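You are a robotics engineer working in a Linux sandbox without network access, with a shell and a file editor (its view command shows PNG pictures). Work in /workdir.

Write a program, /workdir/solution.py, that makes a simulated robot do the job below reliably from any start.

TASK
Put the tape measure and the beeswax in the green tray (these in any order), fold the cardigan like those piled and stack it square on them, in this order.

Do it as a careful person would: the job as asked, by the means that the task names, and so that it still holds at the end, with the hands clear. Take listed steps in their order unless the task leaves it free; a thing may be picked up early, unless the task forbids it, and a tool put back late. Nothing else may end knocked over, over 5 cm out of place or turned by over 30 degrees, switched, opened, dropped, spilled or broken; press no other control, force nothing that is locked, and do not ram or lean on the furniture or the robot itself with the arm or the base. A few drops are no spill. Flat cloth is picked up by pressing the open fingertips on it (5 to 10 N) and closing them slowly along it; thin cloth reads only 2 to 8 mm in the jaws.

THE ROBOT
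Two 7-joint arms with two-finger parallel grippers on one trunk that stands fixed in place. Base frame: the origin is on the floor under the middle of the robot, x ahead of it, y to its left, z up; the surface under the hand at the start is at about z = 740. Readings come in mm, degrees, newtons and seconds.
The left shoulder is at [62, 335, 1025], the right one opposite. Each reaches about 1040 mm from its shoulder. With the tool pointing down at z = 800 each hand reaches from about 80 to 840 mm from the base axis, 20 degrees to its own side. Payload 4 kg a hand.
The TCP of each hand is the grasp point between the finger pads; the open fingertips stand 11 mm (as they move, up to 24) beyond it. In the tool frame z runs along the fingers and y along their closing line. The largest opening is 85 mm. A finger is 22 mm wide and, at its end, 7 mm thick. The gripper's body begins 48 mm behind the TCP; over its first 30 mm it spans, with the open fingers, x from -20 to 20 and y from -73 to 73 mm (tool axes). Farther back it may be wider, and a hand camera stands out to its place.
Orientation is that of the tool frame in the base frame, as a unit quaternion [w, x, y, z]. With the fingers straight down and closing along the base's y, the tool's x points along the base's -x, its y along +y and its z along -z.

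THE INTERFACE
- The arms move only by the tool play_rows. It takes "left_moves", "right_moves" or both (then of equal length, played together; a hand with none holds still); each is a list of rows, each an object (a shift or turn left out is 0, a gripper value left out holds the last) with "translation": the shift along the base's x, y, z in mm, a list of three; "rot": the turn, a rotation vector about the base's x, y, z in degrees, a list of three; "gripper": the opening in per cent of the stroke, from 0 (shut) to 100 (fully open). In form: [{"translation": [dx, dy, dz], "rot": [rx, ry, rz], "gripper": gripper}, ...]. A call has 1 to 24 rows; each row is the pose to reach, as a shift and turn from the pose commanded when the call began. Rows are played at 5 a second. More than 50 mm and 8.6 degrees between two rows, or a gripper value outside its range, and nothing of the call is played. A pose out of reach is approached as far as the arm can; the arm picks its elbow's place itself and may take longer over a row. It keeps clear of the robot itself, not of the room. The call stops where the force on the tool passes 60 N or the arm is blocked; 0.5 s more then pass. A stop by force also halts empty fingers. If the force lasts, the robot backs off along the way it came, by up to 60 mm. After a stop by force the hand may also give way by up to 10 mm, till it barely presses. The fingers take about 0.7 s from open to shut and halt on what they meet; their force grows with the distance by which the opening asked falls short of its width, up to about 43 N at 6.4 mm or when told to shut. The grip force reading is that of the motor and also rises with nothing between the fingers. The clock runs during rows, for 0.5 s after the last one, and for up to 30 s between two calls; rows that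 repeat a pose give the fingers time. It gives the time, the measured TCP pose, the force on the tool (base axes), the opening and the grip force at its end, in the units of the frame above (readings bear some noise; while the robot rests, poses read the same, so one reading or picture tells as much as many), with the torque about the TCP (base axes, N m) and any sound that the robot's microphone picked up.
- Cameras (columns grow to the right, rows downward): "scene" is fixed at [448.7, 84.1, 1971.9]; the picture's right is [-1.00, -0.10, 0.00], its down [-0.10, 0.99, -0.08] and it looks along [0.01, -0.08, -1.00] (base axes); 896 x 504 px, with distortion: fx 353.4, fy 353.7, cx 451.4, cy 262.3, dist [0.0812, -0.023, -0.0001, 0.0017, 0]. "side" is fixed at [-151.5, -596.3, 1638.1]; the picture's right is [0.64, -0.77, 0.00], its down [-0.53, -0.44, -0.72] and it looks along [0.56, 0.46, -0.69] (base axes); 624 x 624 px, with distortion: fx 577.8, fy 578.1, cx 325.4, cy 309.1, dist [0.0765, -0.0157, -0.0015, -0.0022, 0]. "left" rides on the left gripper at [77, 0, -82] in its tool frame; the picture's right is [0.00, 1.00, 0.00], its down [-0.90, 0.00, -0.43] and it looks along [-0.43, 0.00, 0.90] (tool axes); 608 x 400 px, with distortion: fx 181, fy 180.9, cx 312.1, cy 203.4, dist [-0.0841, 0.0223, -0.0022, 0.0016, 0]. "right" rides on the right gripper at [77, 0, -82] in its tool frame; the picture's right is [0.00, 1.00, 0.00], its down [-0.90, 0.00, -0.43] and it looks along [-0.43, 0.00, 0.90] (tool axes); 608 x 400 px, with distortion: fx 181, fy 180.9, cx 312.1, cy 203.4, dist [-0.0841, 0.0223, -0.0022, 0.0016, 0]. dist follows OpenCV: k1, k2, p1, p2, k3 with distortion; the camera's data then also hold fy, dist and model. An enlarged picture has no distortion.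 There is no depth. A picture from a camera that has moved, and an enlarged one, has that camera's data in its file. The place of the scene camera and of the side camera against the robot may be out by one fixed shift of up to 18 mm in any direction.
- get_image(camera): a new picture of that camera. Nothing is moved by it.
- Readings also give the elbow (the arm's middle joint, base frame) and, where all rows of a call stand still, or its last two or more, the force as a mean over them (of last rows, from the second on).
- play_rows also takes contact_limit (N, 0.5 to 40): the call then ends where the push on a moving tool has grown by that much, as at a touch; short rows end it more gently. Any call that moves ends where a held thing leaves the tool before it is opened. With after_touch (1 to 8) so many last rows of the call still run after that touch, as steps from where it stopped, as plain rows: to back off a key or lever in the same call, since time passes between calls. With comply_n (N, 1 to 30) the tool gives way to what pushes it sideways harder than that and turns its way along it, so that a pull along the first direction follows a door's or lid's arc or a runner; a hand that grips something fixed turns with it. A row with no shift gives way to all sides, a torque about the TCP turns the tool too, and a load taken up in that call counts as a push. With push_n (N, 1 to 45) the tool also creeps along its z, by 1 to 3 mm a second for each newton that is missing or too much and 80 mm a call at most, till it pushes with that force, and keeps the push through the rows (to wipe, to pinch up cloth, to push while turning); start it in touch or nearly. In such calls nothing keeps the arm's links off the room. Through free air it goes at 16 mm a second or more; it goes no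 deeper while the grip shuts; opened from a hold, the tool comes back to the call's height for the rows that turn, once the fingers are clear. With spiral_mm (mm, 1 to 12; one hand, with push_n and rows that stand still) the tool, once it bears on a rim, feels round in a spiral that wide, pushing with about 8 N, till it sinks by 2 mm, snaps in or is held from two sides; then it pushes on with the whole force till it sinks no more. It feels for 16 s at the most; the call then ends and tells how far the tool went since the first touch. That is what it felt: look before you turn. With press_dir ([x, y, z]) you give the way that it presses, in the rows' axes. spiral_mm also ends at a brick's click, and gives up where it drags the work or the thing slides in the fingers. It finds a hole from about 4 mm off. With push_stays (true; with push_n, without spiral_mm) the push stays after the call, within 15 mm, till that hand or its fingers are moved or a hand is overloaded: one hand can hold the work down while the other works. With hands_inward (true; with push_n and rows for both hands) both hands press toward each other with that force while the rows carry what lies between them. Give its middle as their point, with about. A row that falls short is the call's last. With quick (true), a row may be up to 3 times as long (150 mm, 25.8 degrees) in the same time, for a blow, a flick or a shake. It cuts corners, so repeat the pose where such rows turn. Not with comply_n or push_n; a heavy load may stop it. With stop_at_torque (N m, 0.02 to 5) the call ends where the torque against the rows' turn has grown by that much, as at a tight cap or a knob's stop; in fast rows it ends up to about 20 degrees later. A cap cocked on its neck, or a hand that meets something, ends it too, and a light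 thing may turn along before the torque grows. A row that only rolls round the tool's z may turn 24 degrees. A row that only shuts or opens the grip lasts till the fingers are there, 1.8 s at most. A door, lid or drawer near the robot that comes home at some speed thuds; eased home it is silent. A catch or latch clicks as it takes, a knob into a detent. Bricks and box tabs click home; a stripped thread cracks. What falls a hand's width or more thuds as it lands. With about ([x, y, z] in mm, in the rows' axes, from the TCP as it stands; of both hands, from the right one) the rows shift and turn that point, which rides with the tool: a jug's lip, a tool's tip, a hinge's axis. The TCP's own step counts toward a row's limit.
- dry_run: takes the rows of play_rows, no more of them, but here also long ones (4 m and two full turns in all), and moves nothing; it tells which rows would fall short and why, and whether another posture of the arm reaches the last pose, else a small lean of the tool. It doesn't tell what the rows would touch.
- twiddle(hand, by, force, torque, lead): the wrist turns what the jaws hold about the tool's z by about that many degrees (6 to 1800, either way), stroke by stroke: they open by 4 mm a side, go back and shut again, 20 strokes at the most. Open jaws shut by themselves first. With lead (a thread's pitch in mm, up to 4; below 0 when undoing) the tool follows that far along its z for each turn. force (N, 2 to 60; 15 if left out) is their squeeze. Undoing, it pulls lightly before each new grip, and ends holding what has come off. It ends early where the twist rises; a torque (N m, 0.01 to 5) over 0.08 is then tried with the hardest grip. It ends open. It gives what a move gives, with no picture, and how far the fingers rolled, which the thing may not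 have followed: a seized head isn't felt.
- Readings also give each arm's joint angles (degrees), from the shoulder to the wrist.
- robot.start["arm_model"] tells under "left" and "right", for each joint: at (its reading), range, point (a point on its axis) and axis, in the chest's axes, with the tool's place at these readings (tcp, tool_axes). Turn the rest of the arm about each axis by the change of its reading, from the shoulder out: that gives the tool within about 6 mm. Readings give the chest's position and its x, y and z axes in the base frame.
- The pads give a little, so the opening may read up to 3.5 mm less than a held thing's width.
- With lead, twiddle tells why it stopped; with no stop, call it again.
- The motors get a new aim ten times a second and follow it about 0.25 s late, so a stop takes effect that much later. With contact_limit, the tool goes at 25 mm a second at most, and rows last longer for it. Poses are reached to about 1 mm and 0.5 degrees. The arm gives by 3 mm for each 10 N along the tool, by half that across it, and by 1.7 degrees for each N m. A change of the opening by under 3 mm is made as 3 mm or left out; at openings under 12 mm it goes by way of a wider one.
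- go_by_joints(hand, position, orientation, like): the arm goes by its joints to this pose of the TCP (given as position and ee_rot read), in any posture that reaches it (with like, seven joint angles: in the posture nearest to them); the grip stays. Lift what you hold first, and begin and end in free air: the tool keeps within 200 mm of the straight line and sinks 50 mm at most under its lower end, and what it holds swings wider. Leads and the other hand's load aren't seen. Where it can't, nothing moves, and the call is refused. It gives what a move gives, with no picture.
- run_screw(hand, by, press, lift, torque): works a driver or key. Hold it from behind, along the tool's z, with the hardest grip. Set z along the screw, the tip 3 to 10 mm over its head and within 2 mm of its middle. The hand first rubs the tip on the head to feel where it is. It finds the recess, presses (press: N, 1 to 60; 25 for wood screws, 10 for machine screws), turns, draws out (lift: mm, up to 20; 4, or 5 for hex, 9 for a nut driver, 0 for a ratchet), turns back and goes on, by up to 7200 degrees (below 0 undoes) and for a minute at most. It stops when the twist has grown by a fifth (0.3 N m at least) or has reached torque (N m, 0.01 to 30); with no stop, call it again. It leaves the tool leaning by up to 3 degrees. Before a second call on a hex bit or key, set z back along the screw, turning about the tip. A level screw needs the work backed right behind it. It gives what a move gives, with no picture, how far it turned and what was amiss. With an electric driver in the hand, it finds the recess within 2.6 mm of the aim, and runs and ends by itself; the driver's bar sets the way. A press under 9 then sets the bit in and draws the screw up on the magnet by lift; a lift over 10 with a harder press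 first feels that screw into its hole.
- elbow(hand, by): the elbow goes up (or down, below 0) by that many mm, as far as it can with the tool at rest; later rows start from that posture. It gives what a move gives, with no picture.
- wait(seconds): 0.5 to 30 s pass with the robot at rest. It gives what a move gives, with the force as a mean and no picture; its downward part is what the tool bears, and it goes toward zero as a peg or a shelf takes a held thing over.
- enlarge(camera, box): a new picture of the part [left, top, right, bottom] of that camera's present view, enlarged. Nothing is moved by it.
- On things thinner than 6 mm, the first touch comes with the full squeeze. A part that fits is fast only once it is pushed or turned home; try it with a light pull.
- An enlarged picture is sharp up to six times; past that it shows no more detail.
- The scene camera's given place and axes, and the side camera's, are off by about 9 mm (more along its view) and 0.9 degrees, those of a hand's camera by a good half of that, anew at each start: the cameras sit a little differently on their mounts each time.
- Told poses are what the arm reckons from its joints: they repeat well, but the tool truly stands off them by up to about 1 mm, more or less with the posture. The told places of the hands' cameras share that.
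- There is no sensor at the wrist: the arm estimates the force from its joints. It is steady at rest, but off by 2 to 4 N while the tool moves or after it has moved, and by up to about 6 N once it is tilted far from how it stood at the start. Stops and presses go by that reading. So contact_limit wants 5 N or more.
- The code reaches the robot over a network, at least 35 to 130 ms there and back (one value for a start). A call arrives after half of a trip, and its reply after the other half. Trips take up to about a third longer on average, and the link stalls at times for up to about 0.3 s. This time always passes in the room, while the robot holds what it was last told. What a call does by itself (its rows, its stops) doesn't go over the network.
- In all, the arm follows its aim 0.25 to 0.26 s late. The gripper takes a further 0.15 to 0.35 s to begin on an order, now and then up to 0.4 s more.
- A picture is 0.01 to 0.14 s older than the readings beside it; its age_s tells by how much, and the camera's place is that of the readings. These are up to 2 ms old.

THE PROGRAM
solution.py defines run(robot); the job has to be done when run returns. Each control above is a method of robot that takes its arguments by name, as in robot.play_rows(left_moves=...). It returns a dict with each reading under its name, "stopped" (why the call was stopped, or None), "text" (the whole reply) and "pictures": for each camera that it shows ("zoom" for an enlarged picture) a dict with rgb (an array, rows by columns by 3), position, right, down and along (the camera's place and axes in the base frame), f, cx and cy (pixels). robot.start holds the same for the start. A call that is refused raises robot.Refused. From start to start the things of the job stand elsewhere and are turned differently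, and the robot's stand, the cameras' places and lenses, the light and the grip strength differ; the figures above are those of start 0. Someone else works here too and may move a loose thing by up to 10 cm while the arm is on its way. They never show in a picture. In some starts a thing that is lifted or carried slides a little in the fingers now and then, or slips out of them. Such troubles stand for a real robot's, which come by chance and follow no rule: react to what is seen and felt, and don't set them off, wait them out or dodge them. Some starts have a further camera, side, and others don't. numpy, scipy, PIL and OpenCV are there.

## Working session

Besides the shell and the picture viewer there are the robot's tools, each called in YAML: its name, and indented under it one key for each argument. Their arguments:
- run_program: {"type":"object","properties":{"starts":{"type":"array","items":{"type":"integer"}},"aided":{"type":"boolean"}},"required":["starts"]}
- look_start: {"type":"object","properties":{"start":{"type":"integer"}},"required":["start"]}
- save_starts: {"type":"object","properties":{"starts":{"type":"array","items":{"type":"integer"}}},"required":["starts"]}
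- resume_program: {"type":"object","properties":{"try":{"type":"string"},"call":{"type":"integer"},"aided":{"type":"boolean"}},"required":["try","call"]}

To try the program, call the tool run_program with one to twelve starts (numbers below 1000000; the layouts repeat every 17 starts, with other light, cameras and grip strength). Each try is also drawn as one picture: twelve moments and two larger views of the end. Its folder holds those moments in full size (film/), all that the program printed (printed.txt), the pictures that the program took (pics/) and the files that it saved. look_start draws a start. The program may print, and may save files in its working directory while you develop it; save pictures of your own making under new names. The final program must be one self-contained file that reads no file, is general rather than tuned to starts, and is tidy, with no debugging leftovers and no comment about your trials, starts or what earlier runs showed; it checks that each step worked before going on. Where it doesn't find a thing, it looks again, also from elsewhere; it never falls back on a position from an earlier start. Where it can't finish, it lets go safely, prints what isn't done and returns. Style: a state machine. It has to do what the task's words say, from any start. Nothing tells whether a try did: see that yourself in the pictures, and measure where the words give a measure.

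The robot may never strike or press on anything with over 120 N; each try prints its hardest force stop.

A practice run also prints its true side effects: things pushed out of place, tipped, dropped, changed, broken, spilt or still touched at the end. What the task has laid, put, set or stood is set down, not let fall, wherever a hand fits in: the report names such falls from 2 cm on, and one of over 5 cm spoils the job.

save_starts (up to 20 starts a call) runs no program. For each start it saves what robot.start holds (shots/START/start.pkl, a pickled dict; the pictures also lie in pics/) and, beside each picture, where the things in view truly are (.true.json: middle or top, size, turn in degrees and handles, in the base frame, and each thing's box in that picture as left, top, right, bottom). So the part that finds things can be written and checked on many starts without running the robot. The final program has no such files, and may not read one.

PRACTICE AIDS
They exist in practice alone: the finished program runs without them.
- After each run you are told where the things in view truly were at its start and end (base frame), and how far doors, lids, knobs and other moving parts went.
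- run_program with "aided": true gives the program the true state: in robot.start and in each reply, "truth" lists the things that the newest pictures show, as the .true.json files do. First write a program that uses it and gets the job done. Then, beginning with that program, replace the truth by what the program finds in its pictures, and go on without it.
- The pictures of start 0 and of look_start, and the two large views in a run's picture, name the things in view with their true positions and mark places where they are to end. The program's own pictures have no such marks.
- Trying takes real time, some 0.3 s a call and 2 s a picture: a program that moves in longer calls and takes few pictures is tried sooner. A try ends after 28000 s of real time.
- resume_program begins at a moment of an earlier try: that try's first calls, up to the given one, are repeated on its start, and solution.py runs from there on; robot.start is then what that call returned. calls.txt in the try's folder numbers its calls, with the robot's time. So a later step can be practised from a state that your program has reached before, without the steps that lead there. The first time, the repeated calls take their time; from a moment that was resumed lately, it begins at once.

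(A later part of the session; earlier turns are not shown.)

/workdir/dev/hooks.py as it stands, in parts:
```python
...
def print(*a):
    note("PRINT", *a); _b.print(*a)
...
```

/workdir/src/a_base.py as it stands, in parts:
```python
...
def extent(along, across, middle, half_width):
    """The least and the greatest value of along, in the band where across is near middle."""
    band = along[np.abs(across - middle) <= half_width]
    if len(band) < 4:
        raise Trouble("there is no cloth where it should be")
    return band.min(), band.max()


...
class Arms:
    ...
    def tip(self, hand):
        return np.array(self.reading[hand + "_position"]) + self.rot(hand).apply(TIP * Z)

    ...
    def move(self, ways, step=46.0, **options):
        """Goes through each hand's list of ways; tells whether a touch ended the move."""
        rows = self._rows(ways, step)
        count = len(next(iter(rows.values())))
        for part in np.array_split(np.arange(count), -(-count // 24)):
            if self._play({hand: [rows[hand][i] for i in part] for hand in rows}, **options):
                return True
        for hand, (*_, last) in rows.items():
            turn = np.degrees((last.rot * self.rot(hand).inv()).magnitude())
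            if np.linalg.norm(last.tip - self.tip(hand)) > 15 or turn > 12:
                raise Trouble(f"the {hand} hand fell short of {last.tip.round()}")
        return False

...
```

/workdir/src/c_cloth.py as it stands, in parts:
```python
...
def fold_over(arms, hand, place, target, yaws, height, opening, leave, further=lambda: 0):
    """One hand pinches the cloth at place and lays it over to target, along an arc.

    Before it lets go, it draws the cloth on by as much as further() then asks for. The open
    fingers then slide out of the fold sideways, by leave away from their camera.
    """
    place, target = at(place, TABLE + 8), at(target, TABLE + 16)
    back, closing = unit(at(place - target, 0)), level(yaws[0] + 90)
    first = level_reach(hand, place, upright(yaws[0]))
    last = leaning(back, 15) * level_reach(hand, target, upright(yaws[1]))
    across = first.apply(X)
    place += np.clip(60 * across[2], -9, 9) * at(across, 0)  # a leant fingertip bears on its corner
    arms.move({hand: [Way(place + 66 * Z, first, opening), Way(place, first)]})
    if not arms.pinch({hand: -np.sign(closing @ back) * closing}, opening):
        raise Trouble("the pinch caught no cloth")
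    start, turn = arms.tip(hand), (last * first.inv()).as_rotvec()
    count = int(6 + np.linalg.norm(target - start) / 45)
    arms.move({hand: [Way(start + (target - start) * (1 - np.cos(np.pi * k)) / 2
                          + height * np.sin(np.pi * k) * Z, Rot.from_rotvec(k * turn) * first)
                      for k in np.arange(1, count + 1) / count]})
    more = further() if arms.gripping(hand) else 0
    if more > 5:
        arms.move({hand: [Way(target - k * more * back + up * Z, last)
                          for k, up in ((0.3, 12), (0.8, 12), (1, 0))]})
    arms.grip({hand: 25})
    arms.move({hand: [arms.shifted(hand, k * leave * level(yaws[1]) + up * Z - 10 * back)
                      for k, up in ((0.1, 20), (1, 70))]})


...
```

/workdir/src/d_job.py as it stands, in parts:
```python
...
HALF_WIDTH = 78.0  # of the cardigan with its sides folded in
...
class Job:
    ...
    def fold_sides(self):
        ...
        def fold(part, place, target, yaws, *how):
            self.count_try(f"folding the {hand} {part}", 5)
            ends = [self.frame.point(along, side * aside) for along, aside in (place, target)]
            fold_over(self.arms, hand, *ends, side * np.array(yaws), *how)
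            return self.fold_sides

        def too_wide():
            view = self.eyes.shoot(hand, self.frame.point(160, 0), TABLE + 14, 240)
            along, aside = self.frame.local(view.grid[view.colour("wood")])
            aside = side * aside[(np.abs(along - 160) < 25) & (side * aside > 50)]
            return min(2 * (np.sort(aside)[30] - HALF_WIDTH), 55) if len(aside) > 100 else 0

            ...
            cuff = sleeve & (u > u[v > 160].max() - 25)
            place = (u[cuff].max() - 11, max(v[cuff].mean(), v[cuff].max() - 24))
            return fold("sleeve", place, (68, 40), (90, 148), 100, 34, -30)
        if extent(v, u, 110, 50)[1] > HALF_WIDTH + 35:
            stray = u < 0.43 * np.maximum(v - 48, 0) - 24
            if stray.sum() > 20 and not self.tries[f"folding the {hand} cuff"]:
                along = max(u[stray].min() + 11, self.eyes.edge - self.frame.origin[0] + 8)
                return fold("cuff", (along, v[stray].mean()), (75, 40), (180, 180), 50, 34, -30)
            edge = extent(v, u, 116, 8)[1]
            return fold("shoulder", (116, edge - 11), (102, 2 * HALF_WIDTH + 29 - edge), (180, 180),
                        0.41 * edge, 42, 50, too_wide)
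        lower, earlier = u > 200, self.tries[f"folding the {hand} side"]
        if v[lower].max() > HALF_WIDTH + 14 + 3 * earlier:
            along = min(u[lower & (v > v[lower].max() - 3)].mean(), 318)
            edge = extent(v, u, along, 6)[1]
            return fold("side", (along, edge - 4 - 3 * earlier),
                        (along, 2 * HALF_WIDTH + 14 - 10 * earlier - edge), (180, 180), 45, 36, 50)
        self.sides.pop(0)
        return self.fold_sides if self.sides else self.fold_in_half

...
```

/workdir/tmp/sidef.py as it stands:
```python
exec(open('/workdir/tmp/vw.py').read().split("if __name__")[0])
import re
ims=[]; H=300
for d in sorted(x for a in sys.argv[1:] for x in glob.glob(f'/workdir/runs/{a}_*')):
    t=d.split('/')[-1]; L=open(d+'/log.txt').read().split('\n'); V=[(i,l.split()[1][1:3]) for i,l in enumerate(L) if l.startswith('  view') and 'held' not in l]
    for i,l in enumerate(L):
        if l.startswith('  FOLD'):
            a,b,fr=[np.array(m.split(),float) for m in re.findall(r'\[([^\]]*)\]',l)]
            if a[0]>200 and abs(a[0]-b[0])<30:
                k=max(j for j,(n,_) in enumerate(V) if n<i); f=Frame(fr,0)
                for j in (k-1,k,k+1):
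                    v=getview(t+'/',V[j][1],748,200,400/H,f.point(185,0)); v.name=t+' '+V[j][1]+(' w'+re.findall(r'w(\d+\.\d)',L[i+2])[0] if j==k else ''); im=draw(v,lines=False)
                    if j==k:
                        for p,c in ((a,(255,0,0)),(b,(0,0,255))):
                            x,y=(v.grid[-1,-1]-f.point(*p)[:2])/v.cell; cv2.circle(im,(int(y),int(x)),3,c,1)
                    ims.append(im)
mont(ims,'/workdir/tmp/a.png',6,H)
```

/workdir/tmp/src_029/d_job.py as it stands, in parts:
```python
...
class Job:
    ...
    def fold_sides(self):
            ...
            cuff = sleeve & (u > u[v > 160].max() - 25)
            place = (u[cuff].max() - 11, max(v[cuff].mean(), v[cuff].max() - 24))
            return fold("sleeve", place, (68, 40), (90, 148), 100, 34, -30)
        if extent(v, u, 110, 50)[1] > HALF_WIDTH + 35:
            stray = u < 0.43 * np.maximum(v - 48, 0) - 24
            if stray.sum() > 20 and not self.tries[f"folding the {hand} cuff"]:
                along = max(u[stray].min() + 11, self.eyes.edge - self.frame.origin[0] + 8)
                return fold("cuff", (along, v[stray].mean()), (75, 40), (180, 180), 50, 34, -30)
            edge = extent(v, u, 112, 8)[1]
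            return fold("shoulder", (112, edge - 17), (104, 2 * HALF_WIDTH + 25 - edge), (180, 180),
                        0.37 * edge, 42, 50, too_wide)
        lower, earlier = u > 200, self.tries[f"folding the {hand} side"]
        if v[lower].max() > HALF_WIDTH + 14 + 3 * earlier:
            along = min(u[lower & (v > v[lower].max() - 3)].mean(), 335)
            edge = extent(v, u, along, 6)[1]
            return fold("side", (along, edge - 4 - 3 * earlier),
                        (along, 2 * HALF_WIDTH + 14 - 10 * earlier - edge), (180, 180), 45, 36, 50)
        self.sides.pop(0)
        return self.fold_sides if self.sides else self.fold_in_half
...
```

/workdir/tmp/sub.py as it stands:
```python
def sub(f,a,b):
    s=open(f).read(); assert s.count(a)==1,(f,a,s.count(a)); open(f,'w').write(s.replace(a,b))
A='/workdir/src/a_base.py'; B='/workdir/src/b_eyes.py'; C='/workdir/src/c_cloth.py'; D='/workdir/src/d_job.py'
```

View /workdir/tmp/a.png

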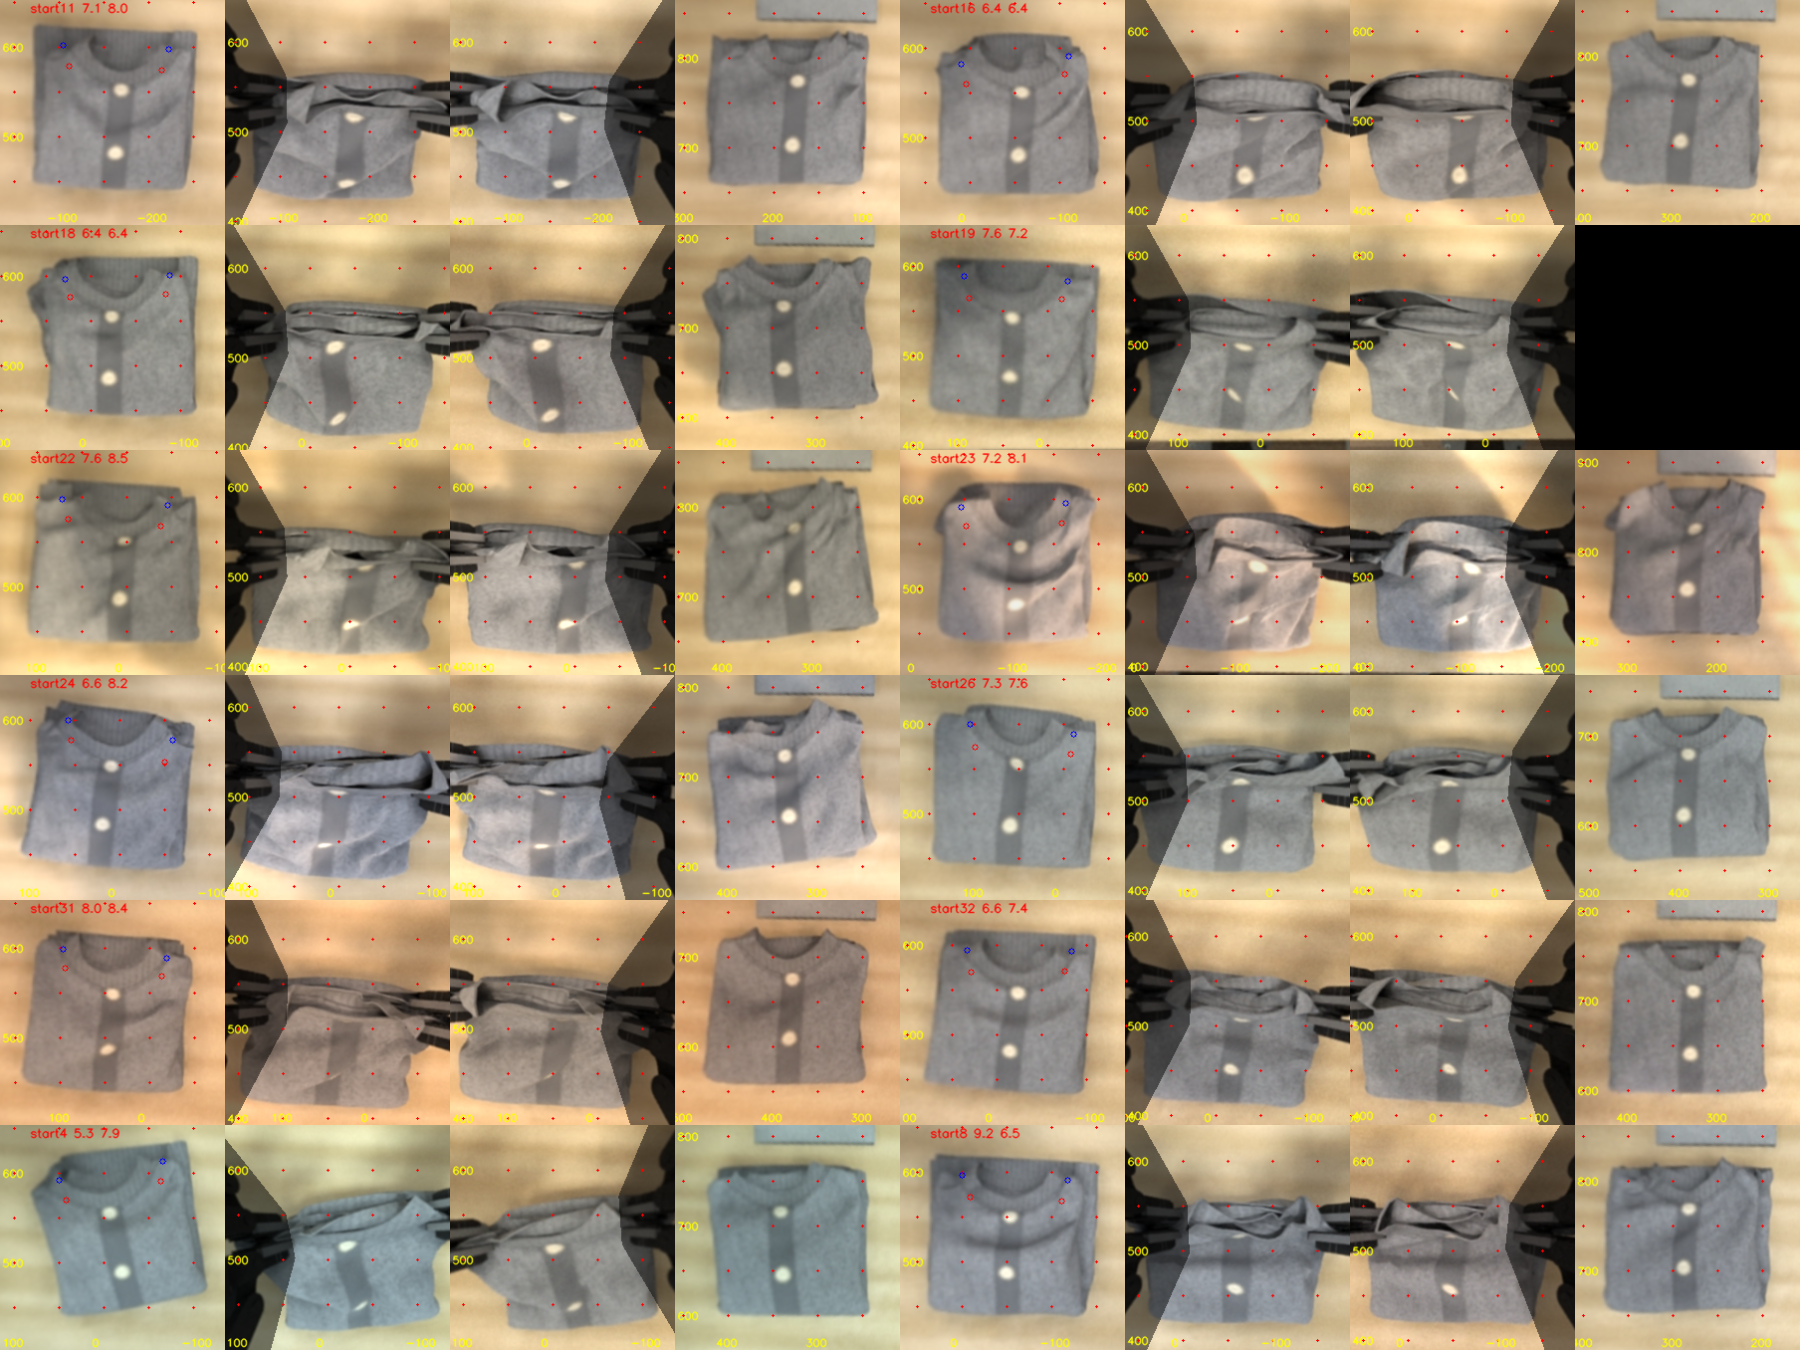

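```bash
cd /workdir && for t in 030_start19 029_start19 030_start23; do echo == $t; sed -n '/STATE stack/,$p' runs/$t/log.txt | grep -A10 push_n | head -14 | cut -c1-900; done; grep -B12 -A3 "PRINT" runs/030_start24/log.txt | cut -c1-200; grep -B6 -A6 "PRINT" runs/030_start31/log.txt | cut -c1-250
```

```text
== 030_start19
    play t=235.5 n=10 ('push_n', 8.506363587240404)  | l [564.  87. 750.] miss 6 F[-2. -1. 13.] w7.6 gf13 | r [563. -16. 751.] miss 5 F[4. 1. 9.] w7.2 gf20
    play t=236.9 n=4  | l [524.  94. 805.] miss 7 F[ 0. -0. -0.] w6.4 gf16 | r [515. -19. 804.] miss 9 F[ 4.  2. -2.] w6.4 gf18
  view v46_stack left [563.2  35.2   0. ] 744.0
  view v47_stack right [563.2  35.2   0. ] 744.0
    play t=239.2 n=7  | l [475.  93. 961.] miss 1 F[-0. -2.  1.] w6.4 gf15 | r [471. -16. 961.] miss 1 F[ 4.  2. -3.] w6.4 gf19
    play t=243.4 n=13  | l [704. 436. 950.] miss 1 F[ 0. -0.  0.] w6.4 gf16 | r [706. 327. 949.] miss 0 F[ 1. -0. -3.] w6.0 gf18
    play t=246.5 n=12  | l [839. 436. 806.] miss 7 F[-3. -3.  6.] w6.0 gf14 | r [843. 328. 816.] miss 17 F[ 1. -1. 12.] w6.0 gf18
      TEXT ['left_joint angles: [-18.6, 71.1, -7.7, 29.8, -15.9, 67.0, 103.7]', 'left_elbow: [435.1, 462.1, 1162.1]', 'right_joint angles: [34.5, 90.8, -25.1, 28.2, 2.4, -15.0, 57.7]', 'right_elbow: [410.1, -96.9, 1022.0]', "left joints allow a turn about the tool's z of: [80.0, -290.0]", "right joints allow a turn about the tool's z of: [360.0, -320.0]"]
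PRINT stack: the right hand fell short of [839. 329. 799.]
    play t=247.2 n=1  | l [840. 435. 805.] miss 2 F[-1. -3.  7.] w6.0 gf15 | r [843. 326. 816.] miss 1 F[-1. -3.  9.] w6.0 gf17
    play t=248.3 n=2 ('contact_limit', 8) stopped in row 1 (right hand): the force on the tool changed by as much as was asked; the commanded pose now lies on the row's line, as far along as the tool got | l [841. 435. 806.] miss 61 F[-2. -1.  3.] w6.0 gf15 | r [843. 326. 816.] miss 71 F[2. 1. 1.] w6.0 gf18
== 029_start19
    play t=224.5 n=10 ('push_n', 7.951601728395309)  | l [576.  89. 752.] miss 4 F[ 2. -1.  9.] w8.0 gf22 | r [574. -17. 750.] miss 4 F[5. 0. 6.] w6.4 gf12
    play t=226.4 n=4  | l [528.  91. 806.] miss 7 F[1. 0. 0.] w7.6 gf21 | r [532. -23. 805.] miss 8 F[ 2.  1. -3.] w5.2 gf23
  view v45_stack left [575.3  36.    0. ] 744.0
  view v46_stack right [575.3  36.    0. ] 744.0
    play t=228.7 n=7  | l [483.  88. 960.] miss 1 F[-0. -1. -1.] w7.6 gf20 | r [487. -24. 960.] miss 0 F[-0.  1. -3.] w5.2 gf24
    play t=231.8 n=13  | l [705. 441. 949.] miss 1 F[-1. -1.  1.] w7.6 gf20 | r [705. 329. 950.] miss 1 F[ 2.  0. -1.] w4.8 gf23
    play t=234.8 n=12  | l [840. 439. 804.] miss 6 F[-0. -1.  7.] w7.6 gf20 | r [839. 328. 810.] miss 12 F[-3. -1. 10.] w4.8 gf22
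    play t=236.6 n=6  | l [862. 441. 804.] miss 1 F[-3. -0.  7.] w58.0 gf1 | r [868. 323. 821.] miss 13 F[-1. -6. 14.] w55.2 gf0
      TEXT ['left_joint angles: [-17.5, 79.9, -9.5, 9.8, -13.0, 77.4, 101.2]', 'left_elbow: [452.9, 459.9, 1099.1]', 'right_joint angles: [34.8, 95.7, -31.0, 14.9, 15.1, -6.6, 50.4]', 'right_elbow: [407.9, -95.9, 986.0]', "left joints allow a turn about the tool's z of: [70.0, -280.0]", "right joints allow a turn about the tool's z of: [360.0, -320.0]"]
    play t=238.0 n=3  | l [861. 477. 899.] miss 6 F[-1. -1.  1.] w56.0 gf0 | r [864. 290. 908.] miss 14 F[ 1. -0.  2.] w56.4 gf0
      TEXT ['left_joint angles: [-21.8, 64.4, -11.1, 30.6, -13.3, 64.6, 103.5]', 'left_elbow: [410.1, 476.0, 1208.0]', 'right_joint angles: [29.9, 79.3, -23.8, 38.6, 1.9, -13.7, 56.3]', 'right_elbow: [421.1, -129.2, 1105.1]', "left joints allow a turn about the tool's z of: [80.0, -290.0]", "right joints allow a turn about the tool's z of: [360.0, -310.0]"]
== 030_start23
    play t=233.5 n=10 ('push_n', 9.132994255684551)  | l [570. -53. 751.] miss 5 F[ 2. -0.  8.] w7.2 gf14 | r [ 573. -159.  752.] miss 4 F[ 3. -2.  8.] w8.1 gf20
    play t=235.1 n=4  | l [526. -49. 804.] miss 9 F[-1. -0. -1.] w6.4 gf13 | r [ 526. -162.  806.] miss 7 F[0. 2. 1.] w6.7 gf18
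  view v46_stack left [ 571.5 -106.     0. ] 744.0
  view v47_stack right [ 571.5 -106.     0. ] 744.0
    play t=237.5 n=7  | l [481. -50. 960.] miss 0 F[ 1. -2. -3.] w6.4 gf12 | r [ 481. -163.  959.] miss 1 F[ 1. -1.  0.] w6.7 gf18
    play t=240.9 n=13  | l [706. 292. 948.] miss 1 F[-1. -1. -1.] w6.4 gf13 | r [706. 180. 948.] miss 1 F[-0. -1.  1.] w6.7 gf17
    play t=243.9 n=12  | l [836. 291. 806.] miss 5 F[-2. -2.  4.] w6.4 gf13 | r [836. 181. 809.] miss 8 F[-3. -1.  6.] w7.2 gf18
    play t=245.8 n=6  | l [861. 293. 806.] miss 1 F[-1. -1.  5.] w56.3 gf1 | r [860. 179. 809.] miss 1 F[-4. -0.  7.] w58.3 gf2
    play t=247.3 n=3  | l [860. 328. 902.] miss 4 F[-0. -1. -0.] w56.0 gf0 | r [860. 143. 901.] miss 8 F[ 2. -0.  2.] w56.0 gf0
STATE check_stack call 156 t 247.3 real 1794
    play t=251.1 n=12  | l [789. 292. 979.] miss 1 F[-1. -1. -2.] w56.0 gf0 | r [ 450. -166.  961.] miss 1 F[-0. -1.  0.] w56.0 gf0
  view v32_held left [564.5  11.  740. ] 754.0
  FURTHER 6.0
    play t=141.2 n=3  | l [506.  -7. 756.] miss 0 F[-0. -2.  0.] w3.1 gf30
    play t=142.3 n=1  | l [506.  -7. 755.] miss 1 F[-0. -2. -0.] w25.4 gf0
    play t=143.5 n=3  | l [455. -17. 826.] miss 1 F[ 1. -1. -1.] w25.4 gf0
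STATE fold_sides call 100 t 143.5 real 677
    play t=146.4 n=12  | l [ 584.  117. 1000.] miss 1 F[ 2. -2.  1.] w25.4 gf0
  view v33_fold_sides left [584.5  61.  740. ] 744.0
  EDGES L 78 80 80 80 80 80 107 R 118 131 131 131 131 132 129 len 0 374
  FOLD left [318.   95.5] [318.   70.5] frame [404.5  11.    0. ]
    play t=150.4 n=13  | l [725. 107. 749.] miss 1 F[ 1. -1. -1.] w36.3 gf0
    play t=153.0 n=10 ('push_n', 7.5)  | l [728.  93. 744.] miss 6 F[-0.  2.  7.] w0.0 gf24
PRINT fold_sides: the pinch caught no cloth
    play t=155.5 n=1  | l [728.  93. 744.] miss 0 F[1. 1. 1.] w21.4 gf0 | r [ 451. -339.  959.] miss 1 F[-0.  2.  2.] w42.9 gf0
    play t=157.0 n=4  | l [726.  92. 913.] miss 8 F[ 1. -2. -1.] w21.8 gf0 | r [ 450. -339.  959.] miss 0 F[-0.  3.  2.] w42.9 gf0
STATE fold_sides call 108 t 163.8 real 771
  view v15_put_away right [ 260.9 -286.2    0. ] 752.0
    play t=45.8 n=4  | r [ 263. -271.  782.] miss 1 F[-0.  0.  0.] w78.4 gf0
    play t=48.0 n=1 ('contact_limit', 12)  | r [ 262. -289.  746.] miss 1 F[ 0.  1. -0.] w78.4 gf0
    play t=49.9 n=1  | r [ 261. -290.  746.] miss 0 F[ 0.  1. -0.] w50.4 gf21
    play t=50.7 n=1  | r [ 262. -289.  782.] miss 1 F[ 1. -0. -1.] w50.4 gf0
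    play t=51.3 n=9 stopped in row 1 (right hand): the held thing left the tool; the commanded pose is now the measured one | r [ 270. -291.  782.] miss 290 F[-0.  0. -0.] w38.1 gf2
PRINT put_away: the arm was stopped: stopped in row 1 (right hand): the held thing left the tool; the commanded pose is now the measured one
    play t=52.1 n=1  | r [ 270. -291.  782.] miss 0 F[-0.  0. -0.] w0.0 gf16
    play t=53.6 n=1 ('contact_limit', 8) stopped in row 1 (right hand): the force on the tool changed by as much as was asked; the commanded pose now lies on the row's line, as far along as the tool got | r [ 270. -291.  768.] miss 23 F[-1.  2.  2.] 
    play t=54.8 n=1  | l [491. 438. 980.] miss 0 F[-1.  0.  1.] w85.0 gf0 | r [ 270. -291.  768.] miss 0 F[-1.  2.  0.] w22.0 gf0
    play t=56.2 n=4  | l [491. 438. 980.] miss 0 F[-1. -0.  1.] w85.0 gf0 | r [ 270. -291.  919.] miss 1 F[-0.  1. -0.] w22.0 gf0
STATE put_away call 42 t 61.6 real 85
    play t=63.4 n=5  | r [ 635. -354.  981.] miss 1 F[-0.  0.  0.] w22.0 gf0
```

```bash
cd /workdir && python3 tmp/sidef.py 030; python3 -c "
import cv2; a=cv2.imread('/workdir/tmp/a.png'); print(a.shape); cv2.imwrite('/workdir/tmp/a.png',cv2.resize(a,None,fx=0.8,fy=0.8,interpolation=cv2.INTER_AREA))"
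```

```text
(2100, 1800, 3)
```

View /workdir/tmp/a.png

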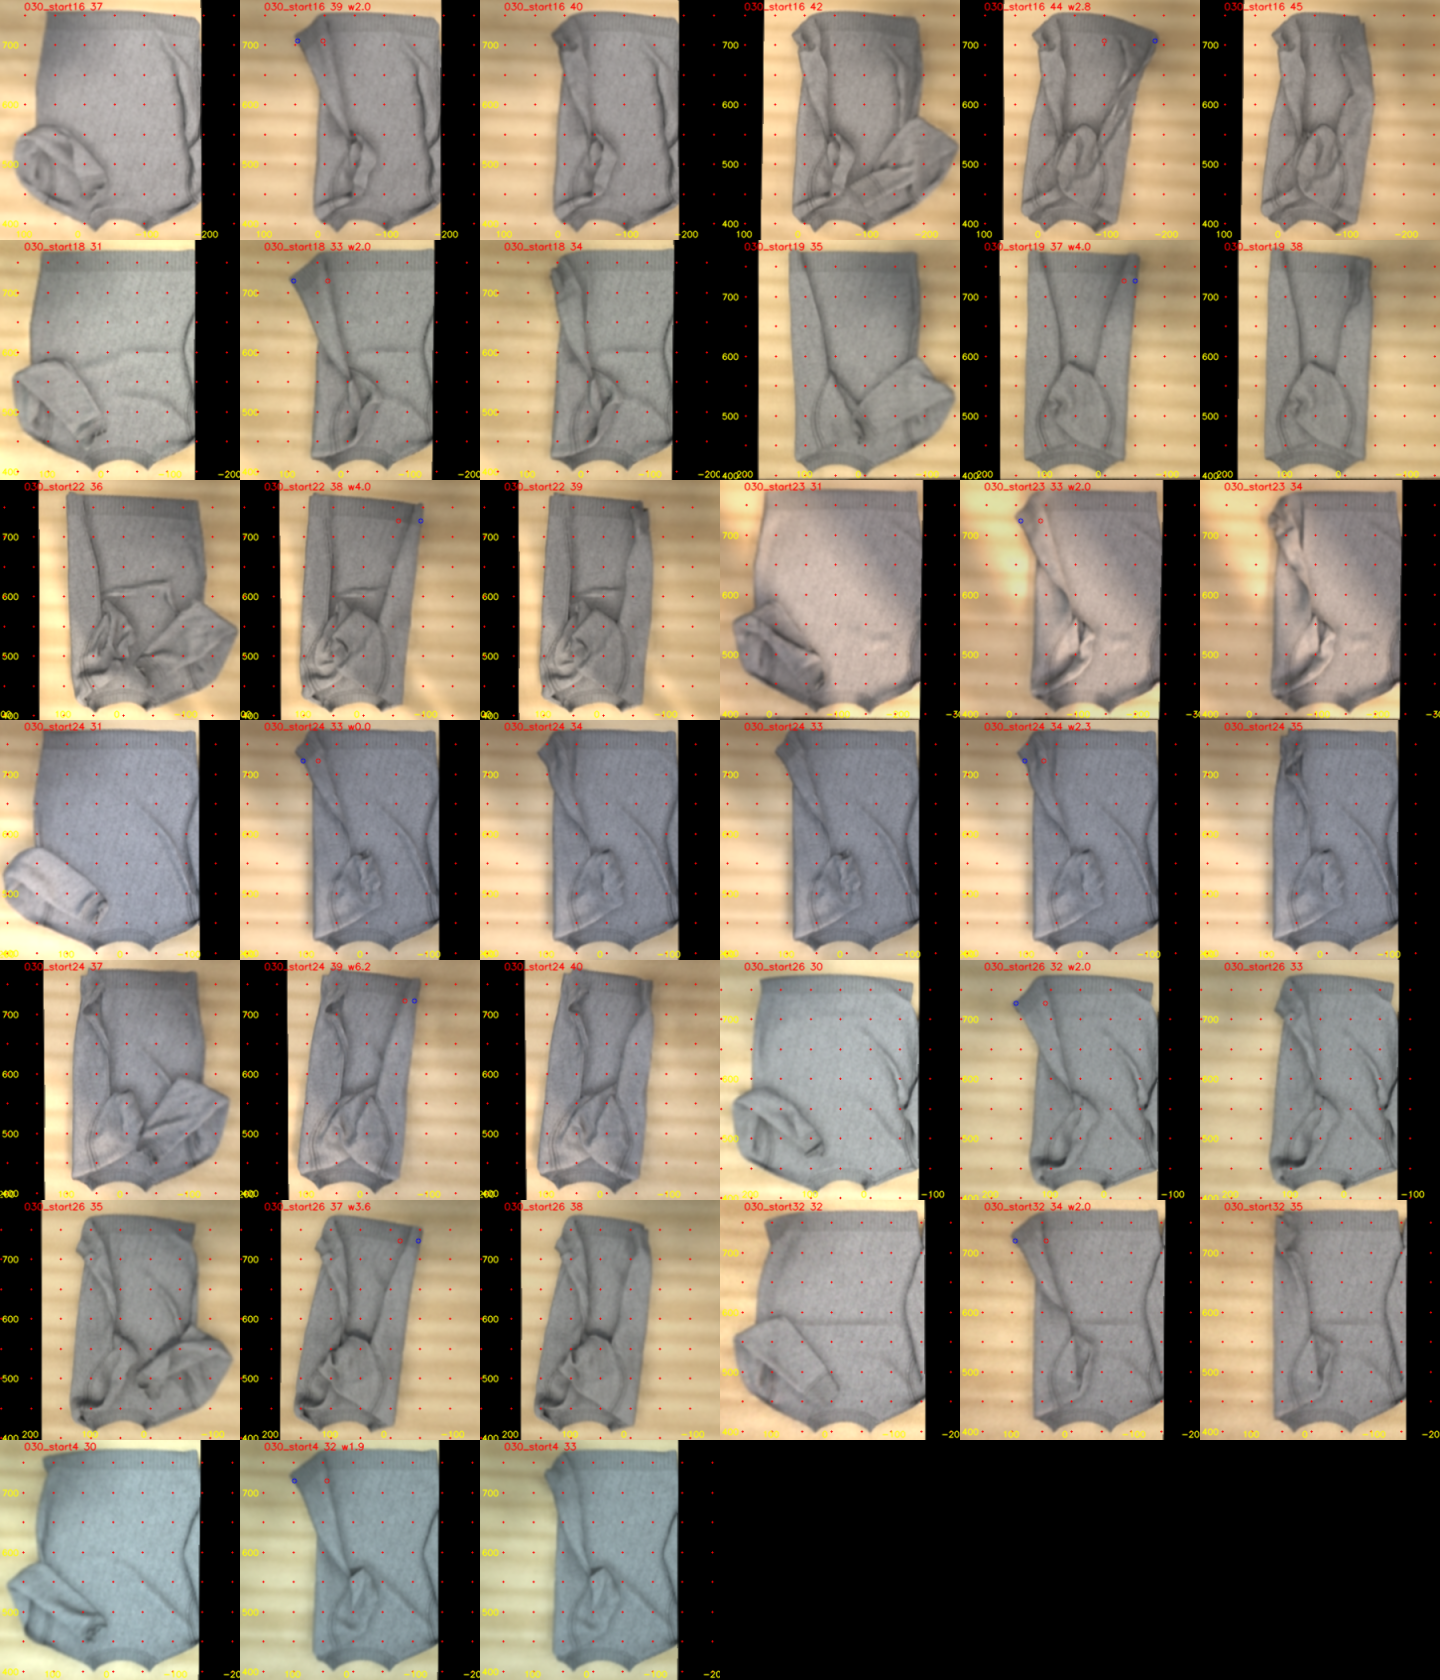

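```bash
cd /workdir && python3 - <<'E'
exec(open('/workdir/tmp/sub.py').read())
sub(A,'self.tip(hand)) > 15 or turn > 12','self.tip(hand)) > 25 or turn > 12')
sub(C,'((0.3, 12), (0.8, 12), (1, 0))','((0.1, 16), (0.9, 16), (1, 0))')
sub(D,'''HALF_WIDTH), 55) if''','''HALF_WIDTH), 35) if''')
sub(D,'''            edge = extent(v, u, 116, 8)[1]
            return fold("shoulder", (116, edge - 11), (102, 2 * HALF_WIDTH + 29 - edge), (180, 180),
                        0.41 * edge, 42, 50, too_wide)''','''            edge = extent(v, u, 112, 8)[1]
            return fold("shoulder", (112, edge - 17), (106, 2 * HALF_WIDTH + 25 - edge), (180, 180),
                        0.32 * edge, 42, 50, too_wide)''')
sub(D,'''.mean(), 318)''','''.mean(), 328)''')
sub(D,'''(along, 2 * HALF_WIDTH + 14 - 10 * earlier - edge), (180, 180), 45, 36, 50)''','''(along + 10, 125 - 0.75 * edge - 5 * earlier), (180, 180), 45, 36, 50)''')
E
python3 build.py extra=probe
```

```text
(no output)
```

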